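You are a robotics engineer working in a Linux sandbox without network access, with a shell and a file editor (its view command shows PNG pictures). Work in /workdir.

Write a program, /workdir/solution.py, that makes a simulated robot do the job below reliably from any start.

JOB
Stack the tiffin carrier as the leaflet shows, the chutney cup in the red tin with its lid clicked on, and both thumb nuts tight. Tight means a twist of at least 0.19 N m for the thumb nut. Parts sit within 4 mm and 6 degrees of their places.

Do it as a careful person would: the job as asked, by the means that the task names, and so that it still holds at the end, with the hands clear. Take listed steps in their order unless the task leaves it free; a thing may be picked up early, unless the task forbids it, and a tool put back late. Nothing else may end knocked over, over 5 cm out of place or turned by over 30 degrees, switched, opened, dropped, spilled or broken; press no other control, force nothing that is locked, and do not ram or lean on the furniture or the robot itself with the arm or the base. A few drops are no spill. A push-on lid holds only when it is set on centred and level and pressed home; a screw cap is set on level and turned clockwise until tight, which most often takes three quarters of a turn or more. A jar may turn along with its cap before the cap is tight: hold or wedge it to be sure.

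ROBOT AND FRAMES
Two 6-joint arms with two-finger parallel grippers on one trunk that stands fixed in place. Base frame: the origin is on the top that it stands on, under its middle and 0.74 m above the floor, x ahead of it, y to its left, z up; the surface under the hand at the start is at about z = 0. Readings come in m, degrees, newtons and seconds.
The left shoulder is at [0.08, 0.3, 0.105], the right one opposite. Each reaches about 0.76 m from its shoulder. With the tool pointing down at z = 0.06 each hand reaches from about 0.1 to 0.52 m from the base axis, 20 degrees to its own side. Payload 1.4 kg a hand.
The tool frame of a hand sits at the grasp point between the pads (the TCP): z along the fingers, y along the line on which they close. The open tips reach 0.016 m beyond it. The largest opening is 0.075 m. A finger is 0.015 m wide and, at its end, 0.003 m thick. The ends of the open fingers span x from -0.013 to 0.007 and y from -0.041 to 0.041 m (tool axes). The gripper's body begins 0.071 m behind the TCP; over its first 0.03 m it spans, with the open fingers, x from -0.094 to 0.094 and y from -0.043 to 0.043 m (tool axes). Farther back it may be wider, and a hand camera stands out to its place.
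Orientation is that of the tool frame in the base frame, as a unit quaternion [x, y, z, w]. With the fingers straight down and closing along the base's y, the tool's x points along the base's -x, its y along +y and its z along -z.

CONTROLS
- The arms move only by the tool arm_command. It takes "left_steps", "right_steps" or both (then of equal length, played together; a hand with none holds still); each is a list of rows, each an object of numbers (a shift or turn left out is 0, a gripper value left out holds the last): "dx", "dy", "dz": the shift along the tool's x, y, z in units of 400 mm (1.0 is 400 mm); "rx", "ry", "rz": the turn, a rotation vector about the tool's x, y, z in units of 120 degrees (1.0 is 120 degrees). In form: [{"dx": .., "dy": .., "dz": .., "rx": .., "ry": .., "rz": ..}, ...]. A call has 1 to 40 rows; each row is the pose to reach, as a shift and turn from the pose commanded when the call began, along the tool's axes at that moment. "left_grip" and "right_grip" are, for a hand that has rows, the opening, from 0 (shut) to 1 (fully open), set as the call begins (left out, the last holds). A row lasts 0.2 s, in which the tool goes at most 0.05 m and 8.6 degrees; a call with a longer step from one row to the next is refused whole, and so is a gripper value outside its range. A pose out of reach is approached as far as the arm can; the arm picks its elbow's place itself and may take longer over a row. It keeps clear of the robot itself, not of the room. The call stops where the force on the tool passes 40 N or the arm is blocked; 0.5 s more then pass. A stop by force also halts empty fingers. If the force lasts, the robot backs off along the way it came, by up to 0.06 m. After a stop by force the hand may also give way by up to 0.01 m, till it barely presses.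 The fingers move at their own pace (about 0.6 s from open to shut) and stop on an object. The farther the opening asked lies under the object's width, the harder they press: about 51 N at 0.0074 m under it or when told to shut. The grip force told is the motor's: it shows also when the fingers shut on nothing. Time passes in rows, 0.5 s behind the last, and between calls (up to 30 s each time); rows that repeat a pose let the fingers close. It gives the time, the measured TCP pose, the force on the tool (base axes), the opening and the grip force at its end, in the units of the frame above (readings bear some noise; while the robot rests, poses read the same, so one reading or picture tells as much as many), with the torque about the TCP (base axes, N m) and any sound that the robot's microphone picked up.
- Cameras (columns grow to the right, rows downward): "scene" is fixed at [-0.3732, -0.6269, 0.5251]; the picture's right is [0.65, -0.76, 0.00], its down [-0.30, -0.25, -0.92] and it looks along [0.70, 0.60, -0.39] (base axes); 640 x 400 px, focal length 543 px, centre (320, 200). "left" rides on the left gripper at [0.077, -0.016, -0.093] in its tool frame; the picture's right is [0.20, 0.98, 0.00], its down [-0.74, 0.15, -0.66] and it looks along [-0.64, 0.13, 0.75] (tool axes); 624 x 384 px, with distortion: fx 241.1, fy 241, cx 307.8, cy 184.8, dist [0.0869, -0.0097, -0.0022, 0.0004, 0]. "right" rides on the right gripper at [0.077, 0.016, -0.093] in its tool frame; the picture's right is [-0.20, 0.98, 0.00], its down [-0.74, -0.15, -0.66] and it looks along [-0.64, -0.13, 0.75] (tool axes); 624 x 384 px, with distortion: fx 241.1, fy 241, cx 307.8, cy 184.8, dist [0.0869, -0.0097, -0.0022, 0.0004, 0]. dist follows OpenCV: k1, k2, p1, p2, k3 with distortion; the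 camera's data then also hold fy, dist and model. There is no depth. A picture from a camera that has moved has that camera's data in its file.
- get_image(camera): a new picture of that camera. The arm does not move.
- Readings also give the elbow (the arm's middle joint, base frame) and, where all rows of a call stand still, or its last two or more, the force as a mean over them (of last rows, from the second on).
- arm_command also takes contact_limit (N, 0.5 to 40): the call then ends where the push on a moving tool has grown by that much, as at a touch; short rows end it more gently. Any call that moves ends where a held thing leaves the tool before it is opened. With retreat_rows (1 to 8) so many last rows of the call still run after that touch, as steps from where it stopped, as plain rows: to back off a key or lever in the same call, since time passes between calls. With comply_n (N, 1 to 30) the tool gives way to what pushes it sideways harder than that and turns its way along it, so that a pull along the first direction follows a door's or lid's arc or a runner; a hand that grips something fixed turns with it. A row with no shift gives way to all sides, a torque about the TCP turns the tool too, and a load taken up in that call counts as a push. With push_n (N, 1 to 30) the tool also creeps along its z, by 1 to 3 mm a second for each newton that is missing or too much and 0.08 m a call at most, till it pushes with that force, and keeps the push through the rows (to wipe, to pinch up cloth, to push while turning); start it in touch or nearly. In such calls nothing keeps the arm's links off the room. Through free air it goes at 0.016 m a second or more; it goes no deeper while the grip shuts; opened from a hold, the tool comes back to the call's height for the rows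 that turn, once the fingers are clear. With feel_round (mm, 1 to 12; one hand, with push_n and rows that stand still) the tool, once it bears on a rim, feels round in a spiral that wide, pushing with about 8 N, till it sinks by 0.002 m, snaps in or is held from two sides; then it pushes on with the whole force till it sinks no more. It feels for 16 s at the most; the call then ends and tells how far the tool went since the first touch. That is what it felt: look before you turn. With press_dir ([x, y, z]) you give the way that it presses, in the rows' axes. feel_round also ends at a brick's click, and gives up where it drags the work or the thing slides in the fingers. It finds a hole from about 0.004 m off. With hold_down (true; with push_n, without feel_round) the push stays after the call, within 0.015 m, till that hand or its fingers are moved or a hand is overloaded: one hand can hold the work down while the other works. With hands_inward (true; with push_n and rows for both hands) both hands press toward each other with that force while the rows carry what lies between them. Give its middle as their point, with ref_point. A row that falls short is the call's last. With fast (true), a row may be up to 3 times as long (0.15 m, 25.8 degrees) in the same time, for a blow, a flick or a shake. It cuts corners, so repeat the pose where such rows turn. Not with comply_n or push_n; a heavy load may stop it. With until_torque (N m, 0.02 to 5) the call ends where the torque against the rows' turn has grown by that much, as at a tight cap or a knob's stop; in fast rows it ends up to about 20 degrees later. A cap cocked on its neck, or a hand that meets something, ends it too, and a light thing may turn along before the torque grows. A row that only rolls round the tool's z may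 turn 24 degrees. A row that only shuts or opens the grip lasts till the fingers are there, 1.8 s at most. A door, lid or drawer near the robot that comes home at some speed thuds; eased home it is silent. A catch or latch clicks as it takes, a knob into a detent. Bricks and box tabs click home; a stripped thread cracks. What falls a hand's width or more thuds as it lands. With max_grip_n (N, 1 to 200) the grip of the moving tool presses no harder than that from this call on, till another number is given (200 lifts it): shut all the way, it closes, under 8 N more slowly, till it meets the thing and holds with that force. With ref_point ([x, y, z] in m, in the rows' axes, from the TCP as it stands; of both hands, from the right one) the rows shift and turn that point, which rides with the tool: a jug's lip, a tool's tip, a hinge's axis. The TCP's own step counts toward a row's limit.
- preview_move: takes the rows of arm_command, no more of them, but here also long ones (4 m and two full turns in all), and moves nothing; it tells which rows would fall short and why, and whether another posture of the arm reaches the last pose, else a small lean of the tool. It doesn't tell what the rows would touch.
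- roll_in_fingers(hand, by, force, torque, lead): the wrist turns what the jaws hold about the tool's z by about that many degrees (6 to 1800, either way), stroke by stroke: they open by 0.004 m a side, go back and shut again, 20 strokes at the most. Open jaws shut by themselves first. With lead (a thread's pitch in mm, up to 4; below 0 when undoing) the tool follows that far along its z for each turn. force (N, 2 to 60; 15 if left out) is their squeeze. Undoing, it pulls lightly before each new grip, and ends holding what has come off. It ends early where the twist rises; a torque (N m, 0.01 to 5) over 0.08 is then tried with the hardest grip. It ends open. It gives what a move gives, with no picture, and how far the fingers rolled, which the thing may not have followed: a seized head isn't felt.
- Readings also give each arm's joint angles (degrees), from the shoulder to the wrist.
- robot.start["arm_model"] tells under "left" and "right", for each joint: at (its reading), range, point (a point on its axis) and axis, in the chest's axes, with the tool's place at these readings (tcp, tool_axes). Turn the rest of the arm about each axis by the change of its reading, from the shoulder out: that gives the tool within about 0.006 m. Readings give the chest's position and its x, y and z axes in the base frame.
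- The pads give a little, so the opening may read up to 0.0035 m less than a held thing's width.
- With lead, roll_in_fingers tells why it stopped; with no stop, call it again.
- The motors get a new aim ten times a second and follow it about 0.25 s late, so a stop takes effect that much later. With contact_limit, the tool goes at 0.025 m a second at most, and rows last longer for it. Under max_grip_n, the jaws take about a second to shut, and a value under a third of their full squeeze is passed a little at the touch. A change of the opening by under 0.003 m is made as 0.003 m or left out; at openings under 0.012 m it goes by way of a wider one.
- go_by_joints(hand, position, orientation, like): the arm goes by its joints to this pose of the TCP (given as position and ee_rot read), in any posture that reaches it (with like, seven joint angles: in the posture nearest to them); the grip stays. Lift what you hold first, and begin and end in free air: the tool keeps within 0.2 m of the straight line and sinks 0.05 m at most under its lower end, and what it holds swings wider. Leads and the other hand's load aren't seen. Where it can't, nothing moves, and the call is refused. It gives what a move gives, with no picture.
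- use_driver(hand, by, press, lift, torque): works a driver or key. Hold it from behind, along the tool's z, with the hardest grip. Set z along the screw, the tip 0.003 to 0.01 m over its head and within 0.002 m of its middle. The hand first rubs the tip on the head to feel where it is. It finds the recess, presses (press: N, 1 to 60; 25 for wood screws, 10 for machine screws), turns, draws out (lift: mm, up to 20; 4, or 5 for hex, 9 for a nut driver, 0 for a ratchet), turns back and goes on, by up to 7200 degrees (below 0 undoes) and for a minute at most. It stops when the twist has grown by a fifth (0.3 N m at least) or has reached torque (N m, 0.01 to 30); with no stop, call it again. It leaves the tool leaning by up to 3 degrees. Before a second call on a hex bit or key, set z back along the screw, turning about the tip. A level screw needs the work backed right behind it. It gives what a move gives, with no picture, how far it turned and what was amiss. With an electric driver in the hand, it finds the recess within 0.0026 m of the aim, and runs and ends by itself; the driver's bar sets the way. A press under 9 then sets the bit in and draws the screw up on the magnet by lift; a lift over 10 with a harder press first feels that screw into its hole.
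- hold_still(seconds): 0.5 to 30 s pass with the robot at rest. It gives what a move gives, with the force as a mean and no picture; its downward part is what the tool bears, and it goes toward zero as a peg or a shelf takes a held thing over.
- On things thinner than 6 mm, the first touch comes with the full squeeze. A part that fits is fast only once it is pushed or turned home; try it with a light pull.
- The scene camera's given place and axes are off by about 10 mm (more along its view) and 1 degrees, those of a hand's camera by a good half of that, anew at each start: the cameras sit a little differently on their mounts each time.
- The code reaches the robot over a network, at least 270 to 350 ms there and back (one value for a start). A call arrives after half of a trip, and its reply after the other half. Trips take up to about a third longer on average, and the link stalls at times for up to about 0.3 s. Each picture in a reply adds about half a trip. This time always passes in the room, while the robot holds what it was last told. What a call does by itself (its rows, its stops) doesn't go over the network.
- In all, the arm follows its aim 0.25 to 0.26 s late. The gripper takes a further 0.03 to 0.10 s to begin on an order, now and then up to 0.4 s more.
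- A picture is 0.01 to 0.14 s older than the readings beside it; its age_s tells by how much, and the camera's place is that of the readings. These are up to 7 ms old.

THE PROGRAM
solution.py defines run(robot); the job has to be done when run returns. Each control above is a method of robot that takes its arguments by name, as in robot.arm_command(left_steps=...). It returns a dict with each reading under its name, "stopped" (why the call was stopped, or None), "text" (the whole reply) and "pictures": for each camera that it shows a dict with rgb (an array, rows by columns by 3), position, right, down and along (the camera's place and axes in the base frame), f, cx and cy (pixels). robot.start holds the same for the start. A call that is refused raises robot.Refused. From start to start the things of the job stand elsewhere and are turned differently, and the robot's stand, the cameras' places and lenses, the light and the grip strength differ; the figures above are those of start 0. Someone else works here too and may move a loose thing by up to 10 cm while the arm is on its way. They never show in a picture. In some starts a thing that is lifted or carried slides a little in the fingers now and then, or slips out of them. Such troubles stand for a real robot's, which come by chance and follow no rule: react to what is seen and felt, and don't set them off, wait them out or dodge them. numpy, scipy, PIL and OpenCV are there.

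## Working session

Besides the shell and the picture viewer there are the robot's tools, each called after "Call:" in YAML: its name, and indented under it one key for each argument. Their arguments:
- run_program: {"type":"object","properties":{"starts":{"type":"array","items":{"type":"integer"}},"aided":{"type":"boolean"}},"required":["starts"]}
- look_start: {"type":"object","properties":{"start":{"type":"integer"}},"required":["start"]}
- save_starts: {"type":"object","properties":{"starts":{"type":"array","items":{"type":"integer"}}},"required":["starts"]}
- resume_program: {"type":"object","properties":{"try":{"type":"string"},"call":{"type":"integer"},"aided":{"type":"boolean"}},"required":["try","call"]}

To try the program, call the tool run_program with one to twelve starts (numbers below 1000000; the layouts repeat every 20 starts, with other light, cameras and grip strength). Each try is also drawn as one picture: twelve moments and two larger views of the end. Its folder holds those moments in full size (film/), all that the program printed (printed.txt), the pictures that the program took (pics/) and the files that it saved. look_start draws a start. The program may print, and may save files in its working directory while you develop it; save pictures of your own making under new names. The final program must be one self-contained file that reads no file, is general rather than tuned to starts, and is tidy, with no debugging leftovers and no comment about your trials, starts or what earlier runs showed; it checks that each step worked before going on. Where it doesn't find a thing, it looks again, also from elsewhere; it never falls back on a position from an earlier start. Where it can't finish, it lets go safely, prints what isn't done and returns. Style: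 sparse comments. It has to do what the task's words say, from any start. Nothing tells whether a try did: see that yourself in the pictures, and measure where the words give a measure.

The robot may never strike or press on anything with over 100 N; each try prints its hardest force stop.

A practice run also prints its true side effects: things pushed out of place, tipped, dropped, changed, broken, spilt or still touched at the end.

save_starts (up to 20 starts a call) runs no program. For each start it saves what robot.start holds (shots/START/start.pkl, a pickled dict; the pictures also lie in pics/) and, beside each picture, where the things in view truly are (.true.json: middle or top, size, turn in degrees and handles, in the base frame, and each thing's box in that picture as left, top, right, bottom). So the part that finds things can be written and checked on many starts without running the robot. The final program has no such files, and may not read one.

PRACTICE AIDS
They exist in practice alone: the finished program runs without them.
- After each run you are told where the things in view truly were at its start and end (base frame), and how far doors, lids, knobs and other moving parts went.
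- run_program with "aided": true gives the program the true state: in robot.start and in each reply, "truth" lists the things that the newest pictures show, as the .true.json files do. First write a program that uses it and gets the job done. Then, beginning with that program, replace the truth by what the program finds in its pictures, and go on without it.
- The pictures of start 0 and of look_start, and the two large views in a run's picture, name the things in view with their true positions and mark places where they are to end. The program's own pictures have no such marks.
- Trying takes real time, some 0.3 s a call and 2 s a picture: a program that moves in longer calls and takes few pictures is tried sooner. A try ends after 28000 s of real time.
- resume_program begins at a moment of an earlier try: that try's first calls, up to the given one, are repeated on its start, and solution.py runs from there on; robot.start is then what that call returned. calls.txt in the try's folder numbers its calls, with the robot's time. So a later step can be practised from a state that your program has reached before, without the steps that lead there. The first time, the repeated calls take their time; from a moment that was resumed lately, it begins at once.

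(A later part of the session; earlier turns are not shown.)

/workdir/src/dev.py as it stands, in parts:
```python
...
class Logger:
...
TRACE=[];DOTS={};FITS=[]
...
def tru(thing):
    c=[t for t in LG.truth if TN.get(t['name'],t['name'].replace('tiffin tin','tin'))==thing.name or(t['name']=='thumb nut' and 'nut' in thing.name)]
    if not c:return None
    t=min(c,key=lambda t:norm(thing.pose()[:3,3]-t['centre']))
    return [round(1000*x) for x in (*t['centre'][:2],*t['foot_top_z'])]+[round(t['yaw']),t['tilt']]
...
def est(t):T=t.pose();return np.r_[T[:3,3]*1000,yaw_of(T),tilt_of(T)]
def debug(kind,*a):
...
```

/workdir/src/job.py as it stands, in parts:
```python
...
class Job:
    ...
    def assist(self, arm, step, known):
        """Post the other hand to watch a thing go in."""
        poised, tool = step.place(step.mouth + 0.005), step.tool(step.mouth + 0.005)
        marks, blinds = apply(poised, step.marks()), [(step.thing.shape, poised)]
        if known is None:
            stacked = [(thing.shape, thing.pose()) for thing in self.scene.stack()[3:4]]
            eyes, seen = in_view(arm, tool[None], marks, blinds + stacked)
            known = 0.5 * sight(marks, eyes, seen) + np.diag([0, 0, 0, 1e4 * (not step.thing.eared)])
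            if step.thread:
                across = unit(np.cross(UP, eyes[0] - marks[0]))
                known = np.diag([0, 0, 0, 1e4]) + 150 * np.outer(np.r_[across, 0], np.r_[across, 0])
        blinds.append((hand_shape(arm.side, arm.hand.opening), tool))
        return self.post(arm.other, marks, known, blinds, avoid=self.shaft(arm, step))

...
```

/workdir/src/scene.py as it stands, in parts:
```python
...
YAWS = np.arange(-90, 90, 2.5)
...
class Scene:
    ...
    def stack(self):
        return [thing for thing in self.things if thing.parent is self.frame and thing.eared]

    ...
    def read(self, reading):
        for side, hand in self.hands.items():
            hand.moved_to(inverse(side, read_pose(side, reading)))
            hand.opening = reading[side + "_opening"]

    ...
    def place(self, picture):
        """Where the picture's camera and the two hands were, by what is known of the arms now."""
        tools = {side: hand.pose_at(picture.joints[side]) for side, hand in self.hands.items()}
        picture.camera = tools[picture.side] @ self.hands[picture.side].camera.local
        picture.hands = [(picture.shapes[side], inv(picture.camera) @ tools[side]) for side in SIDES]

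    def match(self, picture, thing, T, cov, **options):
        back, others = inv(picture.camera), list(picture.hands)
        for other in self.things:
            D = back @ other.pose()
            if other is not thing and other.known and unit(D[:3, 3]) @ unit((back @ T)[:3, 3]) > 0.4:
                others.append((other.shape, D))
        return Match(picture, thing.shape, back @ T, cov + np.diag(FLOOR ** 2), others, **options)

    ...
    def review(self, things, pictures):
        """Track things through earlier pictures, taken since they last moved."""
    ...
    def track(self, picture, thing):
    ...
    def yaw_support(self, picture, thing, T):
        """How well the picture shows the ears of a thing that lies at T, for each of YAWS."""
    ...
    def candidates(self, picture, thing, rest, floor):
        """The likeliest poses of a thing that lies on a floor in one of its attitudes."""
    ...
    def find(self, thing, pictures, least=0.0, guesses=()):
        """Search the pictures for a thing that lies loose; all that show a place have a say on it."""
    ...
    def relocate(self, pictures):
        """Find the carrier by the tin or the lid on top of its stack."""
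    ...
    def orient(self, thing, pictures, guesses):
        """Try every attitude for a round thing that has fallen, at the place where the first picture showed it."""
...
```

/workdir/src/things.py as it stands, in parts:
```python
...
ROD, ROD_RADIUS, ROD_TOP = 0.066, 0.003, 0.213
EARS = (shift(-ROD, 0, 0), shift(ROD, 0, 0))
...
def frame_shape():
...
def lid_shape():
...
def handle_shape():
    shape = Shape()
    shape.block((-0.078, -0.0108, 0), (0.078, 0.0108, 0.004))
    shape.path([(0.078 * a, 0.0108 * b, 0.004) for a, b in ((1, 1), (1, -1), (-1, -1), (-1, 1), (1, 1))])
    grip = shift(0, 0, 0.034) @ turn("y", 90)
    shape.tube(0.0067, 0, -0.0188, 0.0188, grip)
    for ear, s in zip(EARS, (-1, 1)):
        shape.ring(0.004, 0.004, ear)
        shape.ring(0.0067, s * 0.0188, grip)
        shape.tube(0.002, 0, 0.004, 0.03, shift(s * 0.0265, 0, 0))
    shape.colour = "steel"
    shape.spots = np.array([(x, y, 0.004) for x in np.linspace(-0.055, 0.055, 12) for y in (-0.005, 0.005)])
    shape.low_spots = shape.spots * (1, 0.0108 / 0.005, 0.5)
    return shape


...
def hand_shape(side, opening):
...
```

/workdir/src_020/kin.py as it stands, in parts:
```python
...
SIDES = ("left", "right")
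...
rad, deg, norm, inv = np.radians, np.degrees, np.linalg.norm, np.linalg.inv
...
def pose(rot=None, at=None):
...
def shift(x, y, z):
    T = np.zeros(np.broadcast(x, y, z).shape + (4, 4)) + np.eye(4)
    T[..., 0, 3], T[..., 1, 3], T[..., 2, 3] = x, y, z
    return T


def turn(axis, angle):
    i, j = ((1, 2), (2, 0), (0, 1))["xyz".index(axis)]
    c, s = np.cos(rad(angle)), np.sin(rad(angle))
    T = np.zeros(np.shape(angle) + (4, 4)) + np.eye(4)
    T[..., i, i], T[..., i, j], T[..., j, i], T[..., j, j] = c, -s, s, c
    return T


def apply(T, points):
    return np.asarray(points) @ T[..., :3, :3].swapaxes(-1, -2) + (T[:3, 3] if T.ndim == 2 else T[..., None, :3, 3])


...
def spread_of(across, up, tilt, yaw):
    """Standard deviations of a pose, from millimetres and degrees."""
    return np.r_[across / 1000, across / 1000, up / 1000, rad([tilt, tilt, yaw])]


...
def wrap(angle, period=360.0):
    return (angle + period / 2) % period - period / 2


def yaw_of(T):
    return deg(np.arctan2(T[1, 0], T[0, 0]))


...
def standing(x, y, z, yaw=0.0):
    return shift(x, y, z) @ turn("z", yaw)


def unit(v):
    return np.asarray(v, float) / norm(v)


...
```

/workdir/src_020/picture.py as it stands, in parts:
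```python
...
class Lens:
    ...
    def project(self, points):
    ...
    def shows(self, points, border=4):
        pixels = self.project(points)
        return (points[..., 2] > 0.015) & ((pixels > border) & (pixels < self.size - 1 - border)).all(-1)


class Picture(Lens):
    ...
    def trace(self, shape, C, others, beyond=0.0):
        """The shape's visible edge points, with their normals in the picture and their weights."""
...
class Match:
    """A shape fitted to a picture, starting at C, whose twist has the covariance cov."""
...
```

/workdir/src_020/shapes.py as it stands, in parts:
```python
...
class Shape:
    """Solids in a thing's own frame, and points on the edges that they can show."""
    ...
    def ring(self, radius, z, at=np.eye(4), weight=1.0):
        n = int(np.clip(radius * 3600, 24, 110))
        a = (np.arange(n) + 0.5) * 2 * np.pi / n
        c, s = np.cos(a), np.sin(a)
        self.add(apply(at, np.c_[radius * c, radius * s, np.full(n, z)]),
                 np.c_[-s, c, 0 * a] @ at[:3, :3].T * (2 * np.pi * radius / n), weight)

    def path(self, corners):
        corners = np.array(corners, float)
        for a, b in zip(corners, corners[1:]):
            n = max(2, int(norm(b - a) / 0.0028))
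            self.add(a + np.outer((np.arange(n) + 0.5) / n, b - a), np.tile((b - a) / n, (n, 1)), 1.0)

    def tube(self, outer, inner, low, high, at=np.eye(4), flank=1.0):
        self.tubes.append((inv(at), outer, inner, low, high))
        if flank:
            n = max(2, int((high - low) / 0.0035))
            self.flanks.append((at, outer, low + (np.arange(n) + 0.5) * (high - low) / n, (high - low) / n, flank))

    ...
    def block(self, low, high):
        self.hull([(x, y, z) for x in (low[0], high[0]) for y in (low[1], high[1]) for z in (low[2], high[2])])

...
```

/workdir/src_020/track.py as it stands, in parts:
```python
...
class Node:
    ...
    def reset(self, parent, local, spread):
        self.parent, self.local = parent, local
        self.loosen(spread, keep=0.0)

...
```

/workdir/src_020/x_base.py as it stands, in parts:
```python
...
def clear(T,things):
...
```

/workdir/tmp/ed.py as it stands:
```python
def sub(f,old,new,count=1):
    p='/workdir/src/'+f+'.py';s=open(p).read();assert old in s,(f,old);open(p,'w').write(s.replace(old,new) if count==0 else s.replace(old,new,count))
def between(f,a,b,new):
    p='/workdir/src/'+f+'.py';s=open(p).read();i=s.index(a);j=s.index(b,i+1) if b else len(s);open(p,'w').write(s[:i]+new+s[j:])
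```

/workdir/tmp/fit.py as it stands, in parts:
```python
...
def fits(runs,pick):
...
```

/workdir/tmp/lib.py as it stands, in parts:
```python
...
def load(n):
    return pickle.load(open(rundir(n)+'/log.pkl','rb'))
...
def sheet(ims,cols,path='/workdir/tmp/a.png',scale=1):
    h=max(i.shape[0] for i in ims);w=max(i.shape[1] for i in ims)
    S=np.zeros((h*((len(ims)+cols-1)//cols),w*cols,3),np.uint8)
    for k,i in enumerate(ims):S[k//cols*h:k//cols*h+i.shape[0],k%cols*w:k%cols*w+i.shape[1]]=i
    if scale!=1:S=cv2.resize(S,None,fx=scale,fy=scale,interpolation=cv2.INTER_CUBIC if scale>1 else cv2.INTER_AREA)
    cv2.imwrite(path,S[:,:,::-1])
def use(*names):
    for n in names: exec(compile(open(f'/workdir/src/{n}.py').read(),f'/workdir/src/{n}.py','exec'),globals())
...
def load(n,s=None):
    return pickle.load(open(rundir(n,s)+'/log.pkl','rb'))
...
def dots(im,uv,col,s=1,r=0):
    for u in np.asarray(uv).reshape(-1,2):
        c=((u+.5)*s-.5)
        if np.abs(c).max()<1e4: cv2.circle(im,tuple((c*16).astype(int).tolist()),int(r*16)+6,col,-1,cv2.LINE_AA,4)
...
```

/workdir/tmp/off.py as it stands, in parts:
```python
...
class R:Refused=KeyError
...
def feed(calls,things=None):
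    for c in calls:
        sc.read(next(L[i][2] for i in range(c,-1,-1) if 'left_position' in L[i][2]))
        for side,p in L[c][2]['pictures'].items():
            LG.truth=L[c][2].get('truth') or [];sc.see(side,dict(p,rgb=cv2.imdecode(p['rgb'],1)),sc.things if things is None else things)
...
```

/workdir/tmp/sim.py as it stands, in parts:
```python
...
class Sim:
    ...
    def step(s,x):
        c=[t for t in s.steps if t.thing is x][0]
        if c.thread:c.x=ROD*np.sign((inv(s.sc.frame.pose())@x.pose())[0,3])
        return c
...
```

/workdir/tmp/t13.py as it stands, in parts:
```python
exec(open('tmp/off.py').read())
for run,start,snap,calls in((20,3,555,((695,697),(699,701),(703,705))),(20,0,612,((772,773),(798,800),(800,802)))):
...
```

```bash
cd /workdir && cat > tmp/e5.py <<'EOF'
exec(open('tmp/ed.py').read())
between('scene','    def relocate(self','    def orient(self','''    def relocate(self, pictures):
        """Find the carrier by the tin or the lid on top of its stack."""
        frame, top, spread = self.frame, self.stack()[:5][-1], spread_of(5, 1, 0.5, 4)
        before, yaw, cov = frame.local, yaw_of(top.pose()), np.diag(spread ** 2)

        def fit():
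            return sum(self.match(p, thing, thing.pose(), cov).score() for p in pictures for thing in self.stack()[-2:]), frame.local

        for picture in pictures:
            self.place(picture)
        options = [fit()]
        for T in [top.pose()] + [T for p in pictures for T in self.candidates(p, top, np.eye(4), top.pose()[2, 3])]:
            frame.local, votes = standing(*T[:2, 3], before[2, 3], yaw_of(before)), 0
            for picture in pictures:
                change = picture.camera @ self.match(picture, top, top.pose(), cov, reach=4).pose() @ inv(top.pose())
                votes += sum(self.yaw_support(picture, thing, change @ thing.pose()) for thing in [frame] + self.stack()[-2:])
            frame.local = frame.local @ turn("z", wrap(YAWS[votes.argmax()] - yaw, 180))
            options.append(fit())
        score, best = max(options, key=lambda option: option[0])
        debug("note relocate", [round(o[0]) for o in options])
        frame.reset(None, best if score > 15 else before, spread)
        return score > 15

''')
EOF
python tmp/e5.py; grep -vE "play|vantage|miss" runs/020_start0/trace.txt | sed -E 's/ +/ /g' | cut -c1-200 | awk '$1<86' | head -30; grep -vE "play|vantage" runs/020_start3/trace.txt | awk '$1>395 && $1<470' | sed -E 's/ +/ /g' | cut -c1-260 | head -50
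```

```text
 78 295.0 refound green tin [ 445.9 -366.4 4.8 -85.3 0.3] [446, -367, 4, 52, -85, 0]
 85 322.0 refound second thumb nut [267.2 185.4 4.9 0. 0. ] [263, 185, 4, 19, -90, 0]
 85 322.0 SNAP green tin 85
 85 322.0 choose green tin [np.float64(inf), np.float64(1.49)]
 397 941.1 inspect handle rel [ -0.8 2.3 213.8 1.1 -0.4 -0.8] sd [0.7 0.5 0.5 0.6 0.4 0.4] keys [ 3.4 1.7 213.4 214.3] | est [362.8 -86.1 214.4 -86.9 0.6] [362, -83, 213, 255, 94, 1] | base [358.8 -86.3 0.6 -86.1 0.5] [359, -87, 0, 213, -86, 0]
 401 947.8 inspect handle rel [ -0.7 -1.5 217.5 -0.7 -0.4 0. ] sd [0.7 0.5 0.5 0.6 0.4 0.5] keys [ 1.7 1.6 217.1 218. ] | est [359. -86.2 218.2 -86.1 1.2] [359, -83, 216, 259, 94, 1] | base [358.7 -85.9 0.6 -86.1 0.5] [359, -87, 0, 213, -86, 0]
 404 953.0 inspect handle rel [ -0.7 -0.5 218. -0. -0.2 0.2] sd [0.6 0.4 0.4 0.5 0.3 0.4] keys [ 1. 0.8 217.7 218.2] | est [360. -86.2 218.6 -86. 0.5] [360, -82, 216, 259, 95, 1] | base [358.6 -86. 0.6 -86.1 0.6] [359, -87, 0, 213, -86, 0]
 407 956.6 inspect handle rel [ -0.7 -0.8 217.8 -0. -0.2 0.2] sd [0.5 0.4 0.4 0.4 0.3 0.3] keys [ 1.2 0.9 217.5 218. ] | est [359.7 -86.3 218.4 -86. 0.5] [360, -82, 216, 259, 95, 1] | base [358.5 -86.1 0.6 -86.1 0.6] [359, -87, 0, 213, -86, 0]
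 410 961.9 inspect handle rel [ 0.6 -0.2 218.2 0.1 -0. -0. ] sd [0.5 0.3 0.3 0.4 0.3 0.3] keys [ 0.6 0.6 218.2 218.2] | est [360.4 -87.7 218.9 -86.2 0.5] [361, -84, 216, 260, 94, 1] | base [358.5 -86.1 0.6 -86.1 0.6] [359, -87, 0, 213, -86, 0]
 413 967.3 inspect handle rel [ 0.8 0.2 218. 0.1 -0.3 -0. ] sd [0.5 0.3 0.3 0.4 0.3 0.3] keys [ 0.8 0.8 217.7 218.3] | est [360.8 -87.8 218.6 -86.2 0.5] [361, -84, 216, 259, 94, 1] | base [358.4 -86.1 0.7 -86.2 0.6] [359, -87, 0, 213, -86, 0]
 416 972.8 inspect handle rel [ -0.2 0.2 217.3 0.1 -0.1 0. ] sd [0.4 0.3 0.3 0.4 0.3 0.3] keys [ 0.3 0.3 217.2 217.5] | est [360.7 -86.8 218. -86.1 0.5] [361, -83, 215, 259, 94, 1] | base [358.4 -86.2 0.7 -86.1 0.6] [359, -87, 0, 213, -86, 0]
 419 978.1 inspect handle rel [ -0.9 1.7 215.7 2.1 0.7 -0.4] sd [0.7 0.4 0.5 0.6 0.4 0.4] keys [ 2.3 1.5 216.5 214.9] | est [361.9 -86.3 216.3 -86.5 1.8] [362, -82, 213, 258, 94, 2] | base [358.2 -86.4 0.7 -86.1 0.6] [359, -87, 0, 213, -86, 0]
 423 985.2 inspect handle rel [ -1. -1.5 217.3 -0.5 -0.2 0.1] sd [0.7 0.5 0.5 0.6 0.4 0.4] keys [ 1.9 1.8 217. 217.5] | est [358.6 -86.3 218. -86.1 1. ] [359, -82, 215, 259, 94, 1] | base [358.1 -86.3 0.7 -86.1 0.6] [359, -87, 0, 213, -86, 0]
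 426 990.8 inspect handle rel [ -0.9 -0.7 218.9 0. -0.1 0.1] sd [0.6 0.4 0.4 0.5 0.3 0.4] keys [ 1.2 1.1 218.8 219. ] | est [359.5 -86.4 219.6 -86.1 0.6] [360, -82, 217, 260, 94, 1] | base [358.1 -86.3 0.7 -86.1 0.6] [359, -87, 0, 213, -86, 0]
 429 998.6 inspect handle rel [ -2.3 -0.3 217.9 -0. 0.2 0.2] sd [0.4 0.3 0.3 0.4 0.3 0.3] keys [ 2.4 2.3 218.1 217.6] | est [359.9 -84.7 218.5 -86.1 0.7] [359, -82, 216, 260, 94, 1] | base [358.2 -86.2 0.7 -86.3 0.6] [359, -87, 0, 213, -86, 0]
 432 1004.2 inspect handle rel [ -0.8 -0.4 217. 0.1 0.3 0.1] sd [0.4 0.3 0.3 0.4 0.3 0.3] keys [ 0.9 0.8 217.3 216.7] | est [359.9 -86.3 217.6 -86.3 0.7] [359, -84, 216, 259, 94, 1] | base [358.2 -86.3 0.7 -86.4 0.6] [359, -87, 0, 213, -86, 0]
 435 1009.7 inspect handle rel [ -1. 0.5 218.3 -0. 0.1 0.1] sd [0.4 0.3 0.3 0.4 0.3 0.3] keys [ 1. 1.2 218.5 218.2] | est [360.8 -86.1 219. -86.3 0.7] [360, -84, 217, 260, 94, 1] | base [358.2 -86.3 0.7 -86.4 0.6] [359, -87, 0, 213, -86, 0]
 438 1015.3 inspect handle rel [ -0.1 -0.1 217.5 -0.1 -0.1 0.3] sd [0.4 0.3 0.3 0.4 0.3 0.3] keys [ 0.4 0.2 217.3 217.6] | est [360.2 -87. 218.1 -86.2 0.6] [360, -85, 217, 259, 94, 1] | base [358.2 -86.3 0.7 -86.5 0.6] [359, -87, 0, 213, -86, 0]
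 441 1020.7 inspect handle rel [ -1.4 1.2 214.3 1.8 1. 0.3] sd [0.6 0.4 0.4 0.6 0.3 0.5] keys [ 1.6 2.1 215.4 213.1] | est [361.7 -86. 214.9 -86.4 1.8] [360, -84, 213, 257, 94, 2] | base [358.5 -86.7 0.7 -86.7 0.6] [359, -87, 0, 213, -86, 0]
 445 1027.9 inspect handle rel [ -0.3 0. 217.5 -0.7 -0.6 0.2] sd [0.6 0.4 0.4 0.6 0.3 0.5] keys [ 0.4 0.4 216.9 218.2] | est [360.3 -86.5 218.2 -86.6 1.3] [359, -86, 217, 259, 94, 0] | base [358.2 -86.1 0.7 -86.8 0.6] [359, -87, 0, 213, -86, 0]
 445 1027.9 setback the handle doesn't go in
 450 1039.1 inspect handle rel [ 0.3 -1.3 220.6 -1.3 -0.7 -0.3] sd [0.5 0.3 0.4 0.4 0.3 0.3] keys [ 1.1 1.6 219.8 221.4] | est [358.7 -87.2 221.2 -86.7 1.9] [358, -86, 220, 262, 94, 0] | base [357.8 -86. 0.6 -86.5 0.6] [359, -87, 0, 213, -86, 0]
 453 1045.4 jump right handle [ 3.8 -1.3 1.9 1.3 -0. -0.4] 0.59 0.64
 454 1045.4 inspect handle rel [ 4.9 -2.1 216. -0.4 -0.9 -1. ] sd [0.9 0.4 0.5 0.6 0.3 0.3] keys [ 5.1 5.9 214.9 217.1] | est [358.2 -91.8 216.6 -87.4 1.2] [358, -88, 214, 256, 93, 1] | base [357.7 -85.9 0.6 -86.5 0.6] [359, -87, 0, 213, -86, 0]
 457 1050.8 inspect handle rel [ 0.5 0.2 217. -0.2 -0.6 0.1] sd [0.7 0.4 0.4 0.4 0.3 0.3] keys [ 0.5 0.5 216.4 217.7] | est [360.1 -87.2 217.7 -86.4 0.9] [360, -83, 215, 257, 94, 1] | base [357.7 -85.9 0.7 -86.5 0.6] [359, -87, 0, 213, -86, 0]
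 460 1056.4 inspect handle rel [ -1.4 -0.7 215.5 0. -0.1 0.3] sd [0.5 0.3 0.3 0.4 0.3 0.3] keys [ 1.7 1.5 215.5 215.6] | est [359.3 -85.5 216.2 -86.3 0.6] [359, -82, 214, 257, 94, 1] | base [357.7 -86. 0.7 -86.5 0.6] [359, -87, 0, 213, -86, 0]
 462 1061.9 jump right handle [-3. 1.4 -1.7 -1.8 0.2 0.5] 0.54 0.62
 463 1061.9 inspect handle rel [ -3.2 -1. 217. -1.3 0.5 1. ] sd [0.6 0.3 0.3 0.7 0.4 0.4] keys [ 3.9 3.2 217.6 216.4] | est [358.8 -83.8 217.6 -85.5 2. ] [358, -82, 216, 259, 94, 1] | base [357.8 -86. 0.7 -86.5 0.6] [359, -87, 0, 213, -86, 0]
 466 1067.4 inspect handle rel [ -0.1 0. 217.9 0. 0.1 -0. ] sd [0.5 0.3 0.3 0.5 0.3 0.3] keys [ 0.1 0.1 217.9 217.8] | est [360.1 -86.7 218.5 -86.6 0.7] [359, -85, 217, 259, 93, 2] | base [357.8 -85.9 0.6 -86.5 0.7] [359, -87, 0, 213, -86, 0]
 469 1072.7 inspect handle rel [ -0.4 -0.3 200.6 0.2 -0. -0.5] sd [0.5 0.3 0.3 0.6 0.4 0.4] keys [ 0.5 0.9 200.6 200.6] | est [359.9 -86.7 201.2 -86.8 0.5] [359, -85, 200, 242, 93, 2] | base [358.1 -86.2 0.6 -86.3 0.7] [359, -87, 0, 213, -86, 0]
```

```bash
cd /workdir && cat tmp/v.py; python tmp/v.py 20 3 "[415,416,453,454,462,463]" 1 2
```

```text
# v.py run start calls [scale] [cols] [nodots]
exec(open('tmp/lib.py').read())
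n,s=int(sys.argv[1]),int(sys.argv[2]);calls=list(eval('['+sys.argv[3]+']'));sc=float(sys.argv[4]) if len(sys.argv)>4 else 1.5;cols=int(sys.argv[5]) if len(sys.argv)>5 else 2
L=load(n,s);D=pickle.load(open(rundir(n,s)+'/dots.pkl','rb'));ims=[]
for c in calls:
    for cam,p in (L[c][2].get('pictures') or {}).items():
        im=big(cv2.imdecode(p['rgb'],1),sc,.75)
        if len(sys.argv)<7:
          for k,(name,uv,q,a,su) in enumerate(D.get(c,[])):
            ok=q>=.45 and su<30
            dots(im,uv.astype(float),(255,0,255) if ok else (255,60,0),sc,0.2)
            cv2.putText(im,f'{name[:9]} q{q:.2f} n{a:.0f} s{su:.0f}',(4,im.shape[0]-6-13*k),0,.42,(255,255,0),1,cv2.LINE_AA)
        cv2.putText(im,f'{c} {cam}',(4,14),0,.5,(0,255,255),1,cv2.LINE_AA);ims.append(im)
sheet(ims,cols)Traceback (most recent call last):
  File "/workdir/tmp/v.py", line 6, in <module>
    for cam,p in (L[c][2].get('pictures') or {}).items():
                  ~^^^
TypeError: list indices must be integers or slices, not list
```

View /workdir/tmp/a.png

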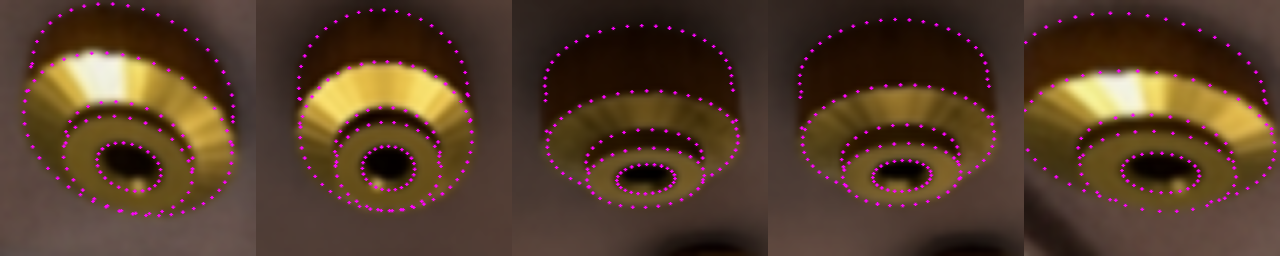

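```bash
cd /workdir && python tmp/v.py 20 3 "415,416,453,454" 1.4 2
```

```text
(no output)
```

View /workdir/tmp/a.png

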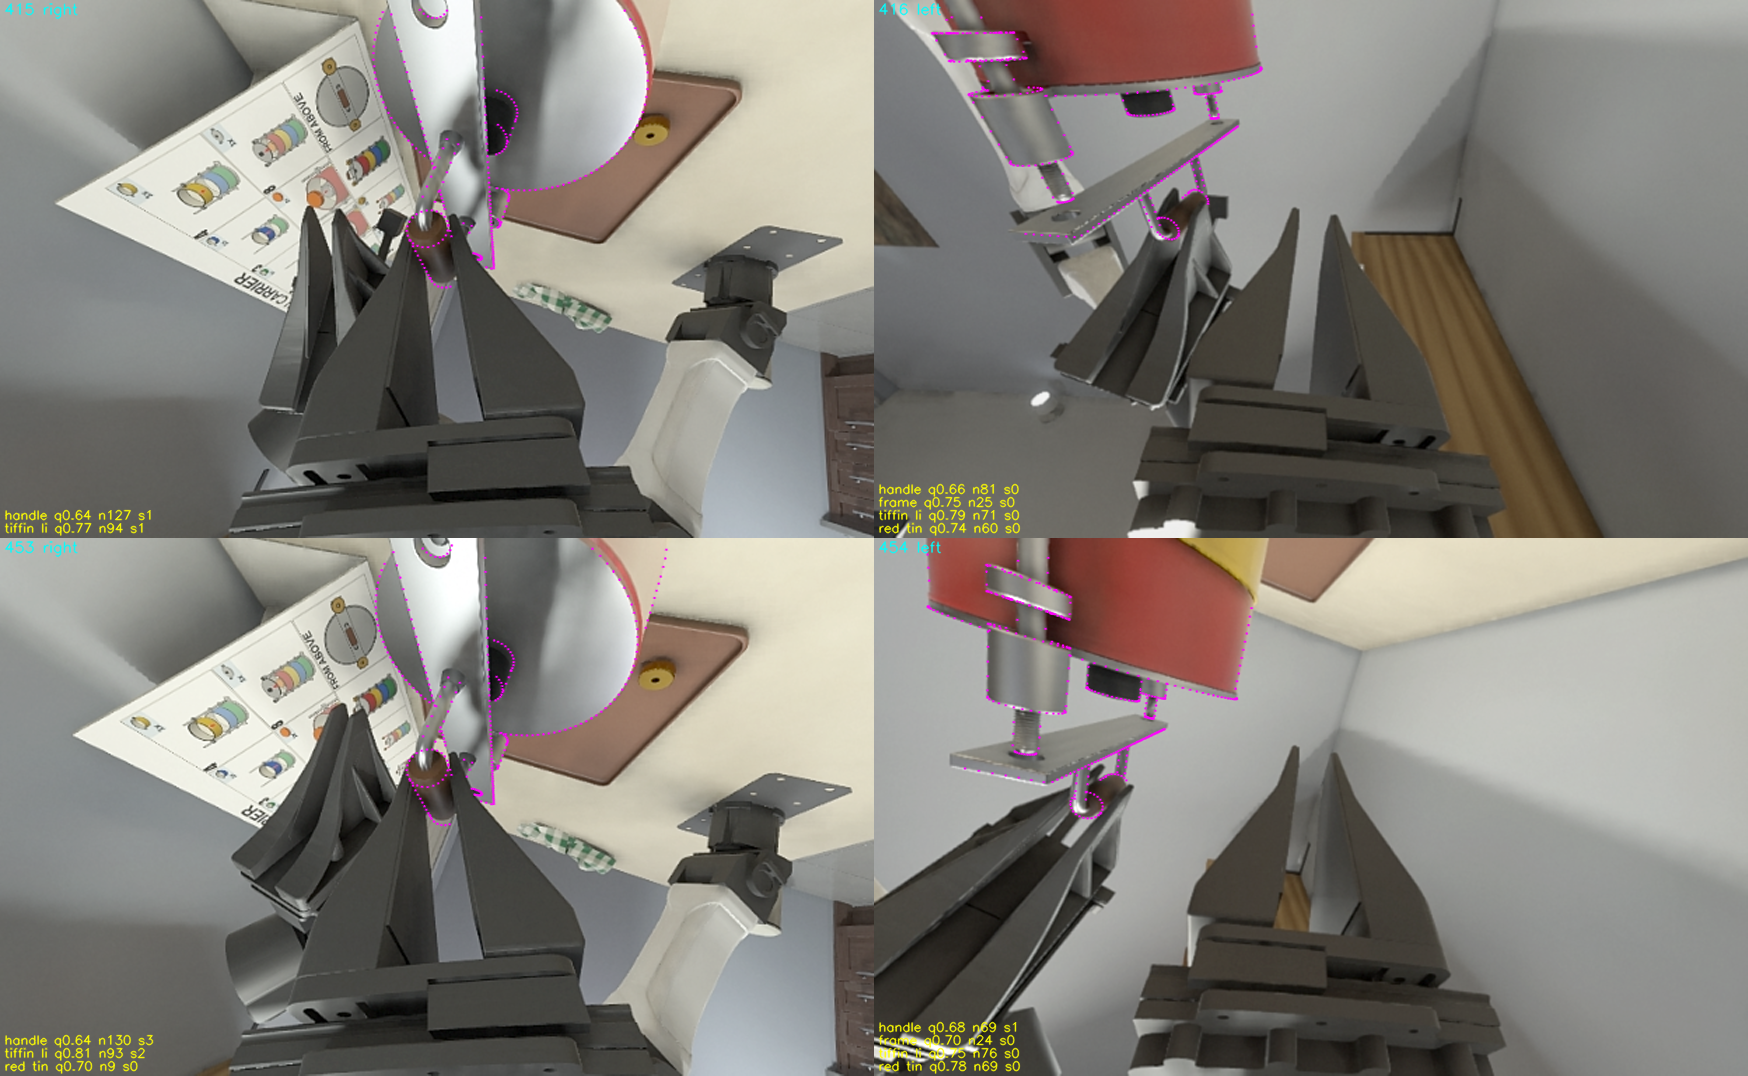

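```bash
cd /workdir && cat > tmp/t14.py <<'EOF'
exec(open('tmp/lib.py').read());use('kin','shapes','things','picture')
def mk(rt=.004,rb=.004,bottom=1.,L=.078,W=.0108,H=.004,rt2=0,post=.0265,gl=.0188,gz=.034):
    s=Shape();s.block((-L,-W,0),(L,W,H));cs=((1,1),(1,-1),(-1,-1),(-1,1),(1,1))
    s.path([(L*a,W*b,H) for a,b in cs])
    if bottom:
        s.path([(L*a,W*b,0) for a,b in cs])
        for a,b in cs[:4]:s.path([(L*a,W*b,0),(L*a,W*b,H)])
    grip=shift(0,0,gz)@turn('y',90);s.tube(.0067,0,-gl,gl,grip)
    for ear,g in zip(EARS,(-1,1)):
        s.ring(rt,H,ear)
        if rt2:s.ring(rt2,H,ear)
        if bottom:s.ring(rb,0,ear)
        s.ring(.0067,g*gl,grip);s.tube(.002,0,H,.03,shift(g*post,0,0))
    return s
D=[]
for run,start in((20,3),(20,0),(19,0),(19,1),(19,12),(19,3)):
  L=load(run,start);F=pickle.load(open(f'runs/0{run}_start{start}/fits.pkl','rb'))
  sn=[int(l.split()[0]) for l in open(f'runs/0{run}_start{start}/trace.txt') if 'SNAP' in l and ('handle' in l or 'first' in l)]
  if len(sn)<2:continue
  F=[f for f in F if f['name']=='handle' and f['n']>45 and f['q']>.5 and sn[0]<f['call']<sn[1] and L[f['call']][0]=='get_image'];F=F[::len(F)//7+1]
  D+=[(f,Picture(dict(p,rgb=cv2.imdecode(p['rgb'],1)))) for f in F for p in L[f['call']][2]['pictures'].values()]
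  del L
cov=np.diag(spread_of(1.5,1,1,1)**2);SH={'tiffin lid':lid_shape(),'frame':frame_shape()}
def oth(f):return[(hand_shape(k,f['openings'][k]) if k in SIDES else SH[k],T) for k,T in f['others'] if k in SIDES or k in SH]
O=[oth(f) for f,p in D]
def ev(**k):
    s=mk(**k);M=[Match(p,s,f['C'],cov,o,hops=2) for (f,p),o in zip(D,O)];return round(np.mean([m.quality for m in M]),3),round(np.mean([m.score() for m in M]),1),M
if __name__=='__main__':
  print(len(D),'old',ev(bottom=0)[:2]);r=ev();print('new',r[:2])
  ims=[]
  for (f,p),m in zip(D,r[2]):
    for e in(-1,1):
        P=apply(m.pose(),[(e*ROD,0,.002)]);u=p.project(P)[0].astype(int);h=40
        if P[0,2]<.115 and p.shows(P,10)[0]:
            im=cv2.resize(np.pad(p.rgb.astype(np.uint8),((99,99),(99,99),(0,0)))[u[1]+99-h:u[1]+99+h,u[0]+99-h:u[0]+99+h],(320,320),interpolation=cv2.INTER_CUBIC)
            dots(im,p.project(apply(m.pose(),m.points))-(u-h),(255,0,255),4,.6);ims.append(im)
  sheet(ims[::len(ims)//15+1],5)
EOF
export OMP_NUM_THREADS=1; python tmp/t14.py
```

```text
33 old (np.float64(0.65), np.float64(28.7))
new (np.float64(0.637), np.float64(36.8))
```

View /workdir/tmp/a.png

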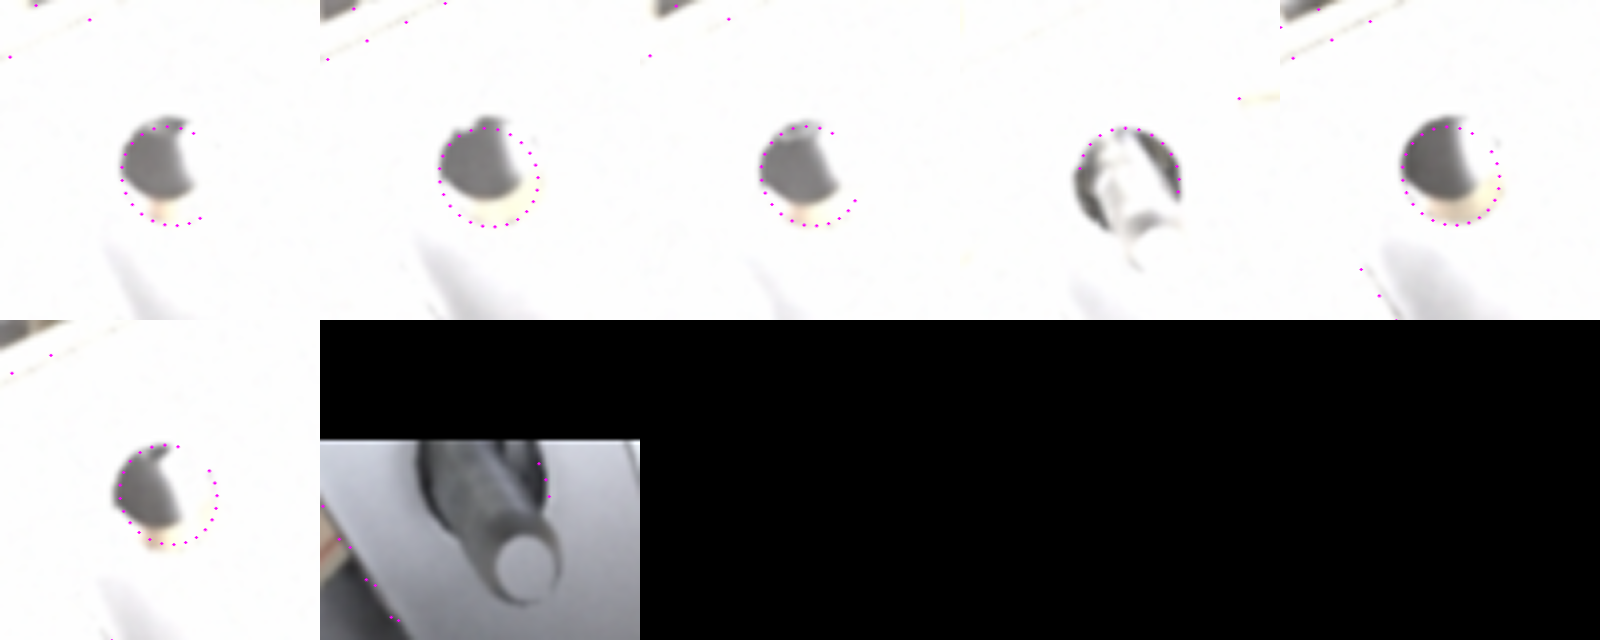

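```bash
cd /workdir && cat > tmp/t15.py <<'EOF'
src=open('tmp/t14.py').read();exec(src[:src.index("if __name__")].replace('len(F)//7+1','len(F)//12+1'))
x=dict(rt=.0042,rb=.0042,L=.078,W=.0108,H=.004,post=.0265,gl=.0188,gz=.034);print(len(D))
for k in x:
    r=[(round((x[k]+d)*1000,2),ev(**dict(x,**{k:x[k]+d}))[0]) for d in np.array([-1,-.5,0,.5,1])*(.0006 if k in('rt','rb','W','H') else .001)]
    print(k,[(float(a),float(b)) for a,b in r],flush=True);x[k]=max(r,key=lambda a:a[1])[0]/1000
EOF
export OMP_NUM_THREADS=1; timeout 570 python tmp/t15.py
```

```text
52
rt [(3.6, 0.62), (3.9, 0.623), (4.2, 0.627), (4.5, 0.624), (4.8, 0.619)]
rb [(3.6, 0.626), (3.9, 0.626), (4.2, 0.626), (4.5, 0.627), (4.8, 0.627)]
L [(77.0, 0.618), (77.5, 0.624), (78.0, 0.625), (78.5, 0.624), (79.0, 0.623)]
W [(10.2, 0.597), (10.5, 0.618), (10.8, 0.627), (11.1, 0.614), (11.4, 0.58)]
H [(3.4, 0.634), (3.7, 0.631), (4.0, 0.627), (4.3, 0.618), (4.6, 0.608)]
post [(25.5, 0.634), (26.0, 0.634), (26.5, 0.635), (27.0, 0.636), (27.5, 0.636)]
gl [(17.8, 0.633), (18.3, 0.635), (18.8, 0.635), (19.3, 0.63), (19.8, 0.624)]
gz [(33.0, 0.627), (33.5, 0.633), (34.0, 0.635), (34.5, 0.633), (35.0, 0.625)]
```

```bash
cd /workdir && python tmp/v.py 20 0 "4,6,8,10,12,14,16,18,20,22,24,26" 0.8 4; python - <<'EOF'
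import pickle
L=pickle.load(open('/workdir/runs/020_start0/log.pkl','rb'))
print([(i,c[0][:5],c[1].get('camera','')) for i,c in enumerate(L[:40])])
EOF
```

```text
[(0, 'start', ''), (1, 'arm_c', ''), (2, 'arm_c', ''), (3, 'arm_c', ''), (4, 'get_i', 'left'), (5, 'arm_c', ''), (6, 'get_i', 'right'), (7, 'arm_c', ''), (8, 'get_i', 'left'), (9, 'arm_c', ''), (10, 'get_i', 'right'), (11, 'arm_c', ''), (12, 'arm_c', ''), (13, 'get_i', 'left'), (14, 'arm_c', ''), (15, 'arm_c', ''), (16, 'get_i', 'right'), (17, 'arm_c', ''), (18, 'get_i', 'left'), (19, 'arm_c', ''), (20, 'get_i', 'right'), (21, 'arm_c', ''), (22, 'arm_c', ''), (23, 'get_i', 'left'), (24, 'arm_c', ''), (25, 'arm_c', ''), (26, 'get_i', 'right'), (27, 'arm_c', ''), (28, 'arm_c', ''), (29, 'arm_c', ''), (30, 'get_i', 'left'), (31, 'arm_c', ''), (32, 'arm_c', ''), (33, 'get_i', 'right'), (34, 'arm_c', ''), (35, 'arm_c', ''), (36, 'get_i', 'left'), (37, 'arm_c', ''), (38, 'arm_c', ''), (39, 'arm_c', '')]
```

View /workdir/tmp/a.png

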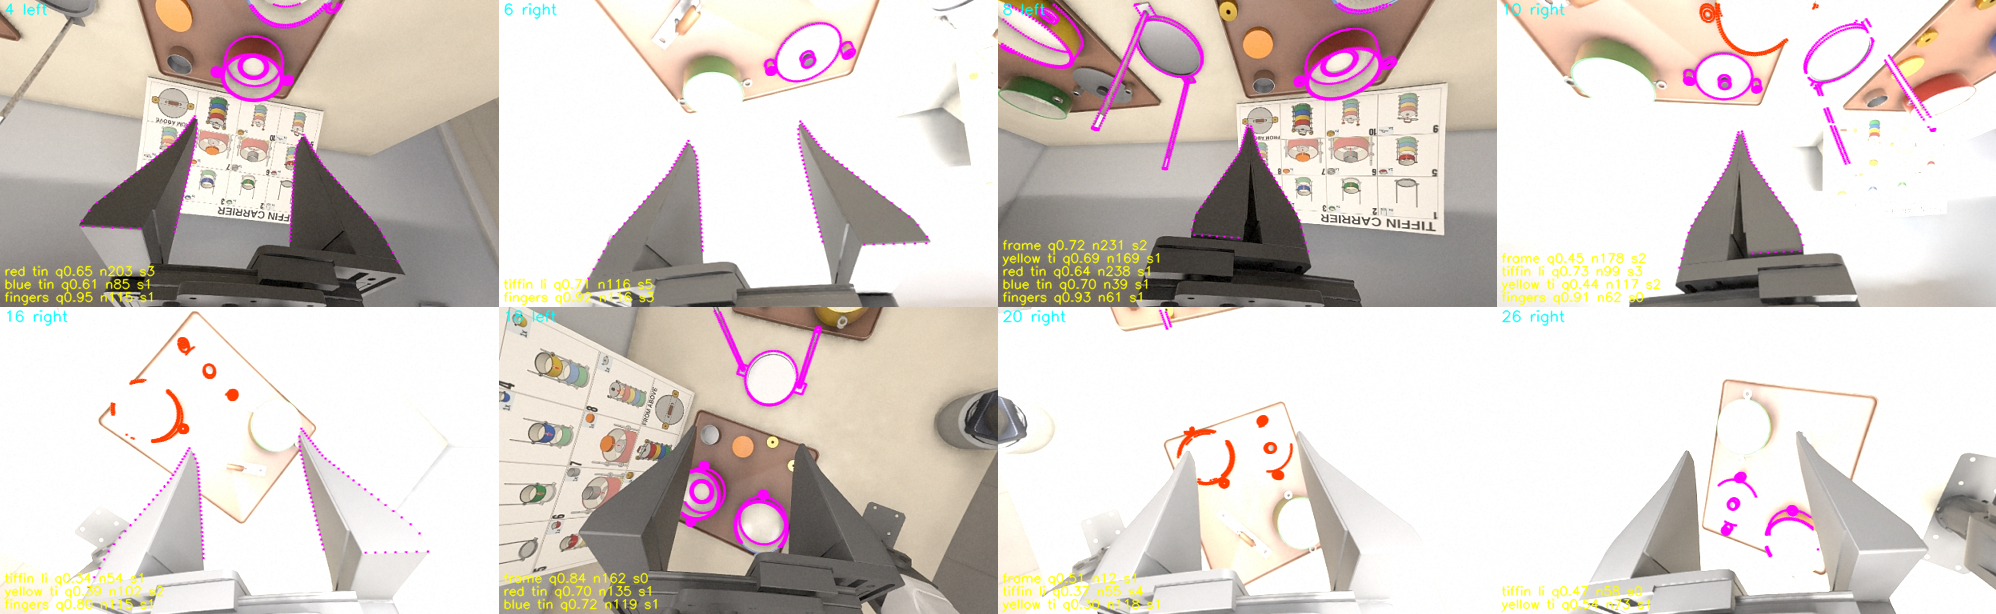

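```bash
cd /workdir && cat > tmp/e6.py <<'EOF'
exec(open('tmp/ed.py').read())
sub('things','''    shape.path([(0.078 * a, 0.0108 * b, 0.004) for a, b in ((1, 1), (1, -1), (-1, -1), (-1, 1), (1, 1))])
''','''    corners = np.array([(1, 1), (1, -1), (-1, -1), (-1, 1), (1, 1)]) * (0.078, 0.0108)
    for z in (0.0002, 0.0038):
        shape.path([(x, y, z) for x, y in corners])
    for x, y in corners[1:]:
        shape.path([(x, y, 0), (x, y, 0.004)])
''')
sub('things','''        shape.ring(0.004, 0.004, ear)
''','''        shape.ring(0.0042, 0.004, ear)
        shape.ring(0.0042, 0, ear)
''')
sub('things','''(0.078, 0.0108, 0.004))
''','''(0.078, 0.0108, 0.004))
''')
sub('job','''            if step.thread:
                across = unit(''','''            if step.thing is self.scene.handle:
                across = np.eye(4) - 0.8 * np.outer(poised[:, 0], poised[:, 0])
                known = across @ known @ across
            if step.thread:
                across = unit(''')
EOF
python tmp/e6.py; cat > tmp/t16.py <<'EOF'
src=open('tmp/t14.py').read();exec(src[:src.index("if __name__")])
s=handle_shape();M=[Match(p,s,f['C'],cov,o,hops=2) for (f,p),o in zip(D,O)];print(np.mean([m.quality for m in M]),np.min([m.quality for m in M]),np.mean([m.amount for m in M]),np.mean([f['n'] for f,p in D]))
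print(ev(bottom=0)[:2],ev()[:2])
EOF
export OMP_NUM_THREADS=1; python tmp/t16.py; sed -n 1,200p src/track.py | grep -n "def \|class " | head -30; cat build.sh
```

```text
0.6438280919943284 0.5149453965762332 153.27373396133308 112.69092743983414
(np.float64(0.65), np.float64(28.7)) (np.float64(0.638), np.float64(37.0))
5:class Node:
8:    def __init__(self, tracker, parent, local, spread):
12:    def pose(self):
15:    def jacobian(self):
19:    def correct(self, step):
22:    def seen_from(self, other):
28:    def loosen(self, spread, keep=1.0):
34:    def reset(self, parent, local, spread):
38:    def attach(self, parent):
44:class Linkage(Node):
47:    def __init__(self, tracker, side, q):
53:    def bend(self, q):
56:    def correct(self, step):
62:    def move_to(self, q):
65:    def pose(self):
68:    def jacobian(self):
80:class Tracker:
83:    def __init__(self):
86:    def enrol(self, node, spread):
91:    def absorb(self, G, info, pull):
99:    def absorb_match(self, G, match, floor):
107:    def assume(self, node, other, local, spread):
cd /workdir/src; cat kin.py shapes.py things.py picture.py track.py scene.py arm.py plan.py job.py dev.py $@ > ../solution.py; python -c "import ast;ast.parse(open('/workdir/solution.py').read())"
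```

```bash
cd /workdir && cat > tmp/t17.py <<'EOF'
exec(open('tmp/off.py').read())
for run,start in eval(sys.argv[1]):
    L=load(run,start);r=R();r.start=L[0][2];LG=Logger(r);JOB=Job(LG);sc=JOB.scene;TRACE.clear();n=0
    for c in range(1,60):
        if L[c][0]=='get_image':
            feed([c]);n+=1
            for t in sc.tins+[sc.lid,sc.frame]:
                if not t.known and sc.find(t,sc.album[-1:],.7):sc.track(sc.album[-1],t)
            if n==12:break
    LG.truth=[t for k in range(c+1) for t in (L[k][2].get('truth') or [])]
    for t in sc.things:
        if not t.known:sc.find(t,sc.album)
    sc.review(sc.things,sc.album)
    print(run,start,[(t.name,round(norm(est(t)[:2]-tru(t)[:2]))) if t.known else (t.name,None) for t in sc.things if not t.known or norm(est(t)[:2]-tru(t)[:2])>6],'handle',est(sc.handle),tru(sc.handle),flush=True)
EOF
export OMP_NUM_THREADS=1; (python tmp/t17.py "[(20,0),(20,3),(20,5),(20,6)]" > tmp/o1.txt 2>&1 & python tmp/t17.py "[(19,0),(19,1),(19,3),(19,12)]" > tmp/o2.txt 2>&1; wait); cat tmp/o1.txt tmp/o2.txt
```

```text
20 0 [('green tin', None), ('second thumb nut', None)] handle [ 321.1 -356.6    5.   118.5    0.2] [322, -357, 4, 45, -61, 0]
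20 3 [] handle [ 300.1 -485.1    4.2   99.4    0.2] [301, -486, 4, 45, -80, 0]
20 5 [] handle [ 250.5 -400.4    3.8   99.5    0.2] [251, -399, 4, 45, -80, 0]
20 6 [] handle [ 301.1 -382.8    4.1   98.1    0.1] [300, -384, 4, 45, -82, 0]
19 0 [('green tin', None)] handle [ 321.4 -358.7    5.   118.4    0.2] [322, -357, 4, 45, -61, 0]
19 1 [] handle [ 289.6 -458.9    4.6   95.2    0.2] [290, -458, 4, 45, -85, 0]
19 3 [] handle [ 300.9 -486.1    4.3   99.3    0.2] [301, -486, 4, 45, -80, 0]
19 12 [] handle [ 141.8 -366.     4.1   83.4    0.1] [144, -370, 0, 41, -96, 0]
```

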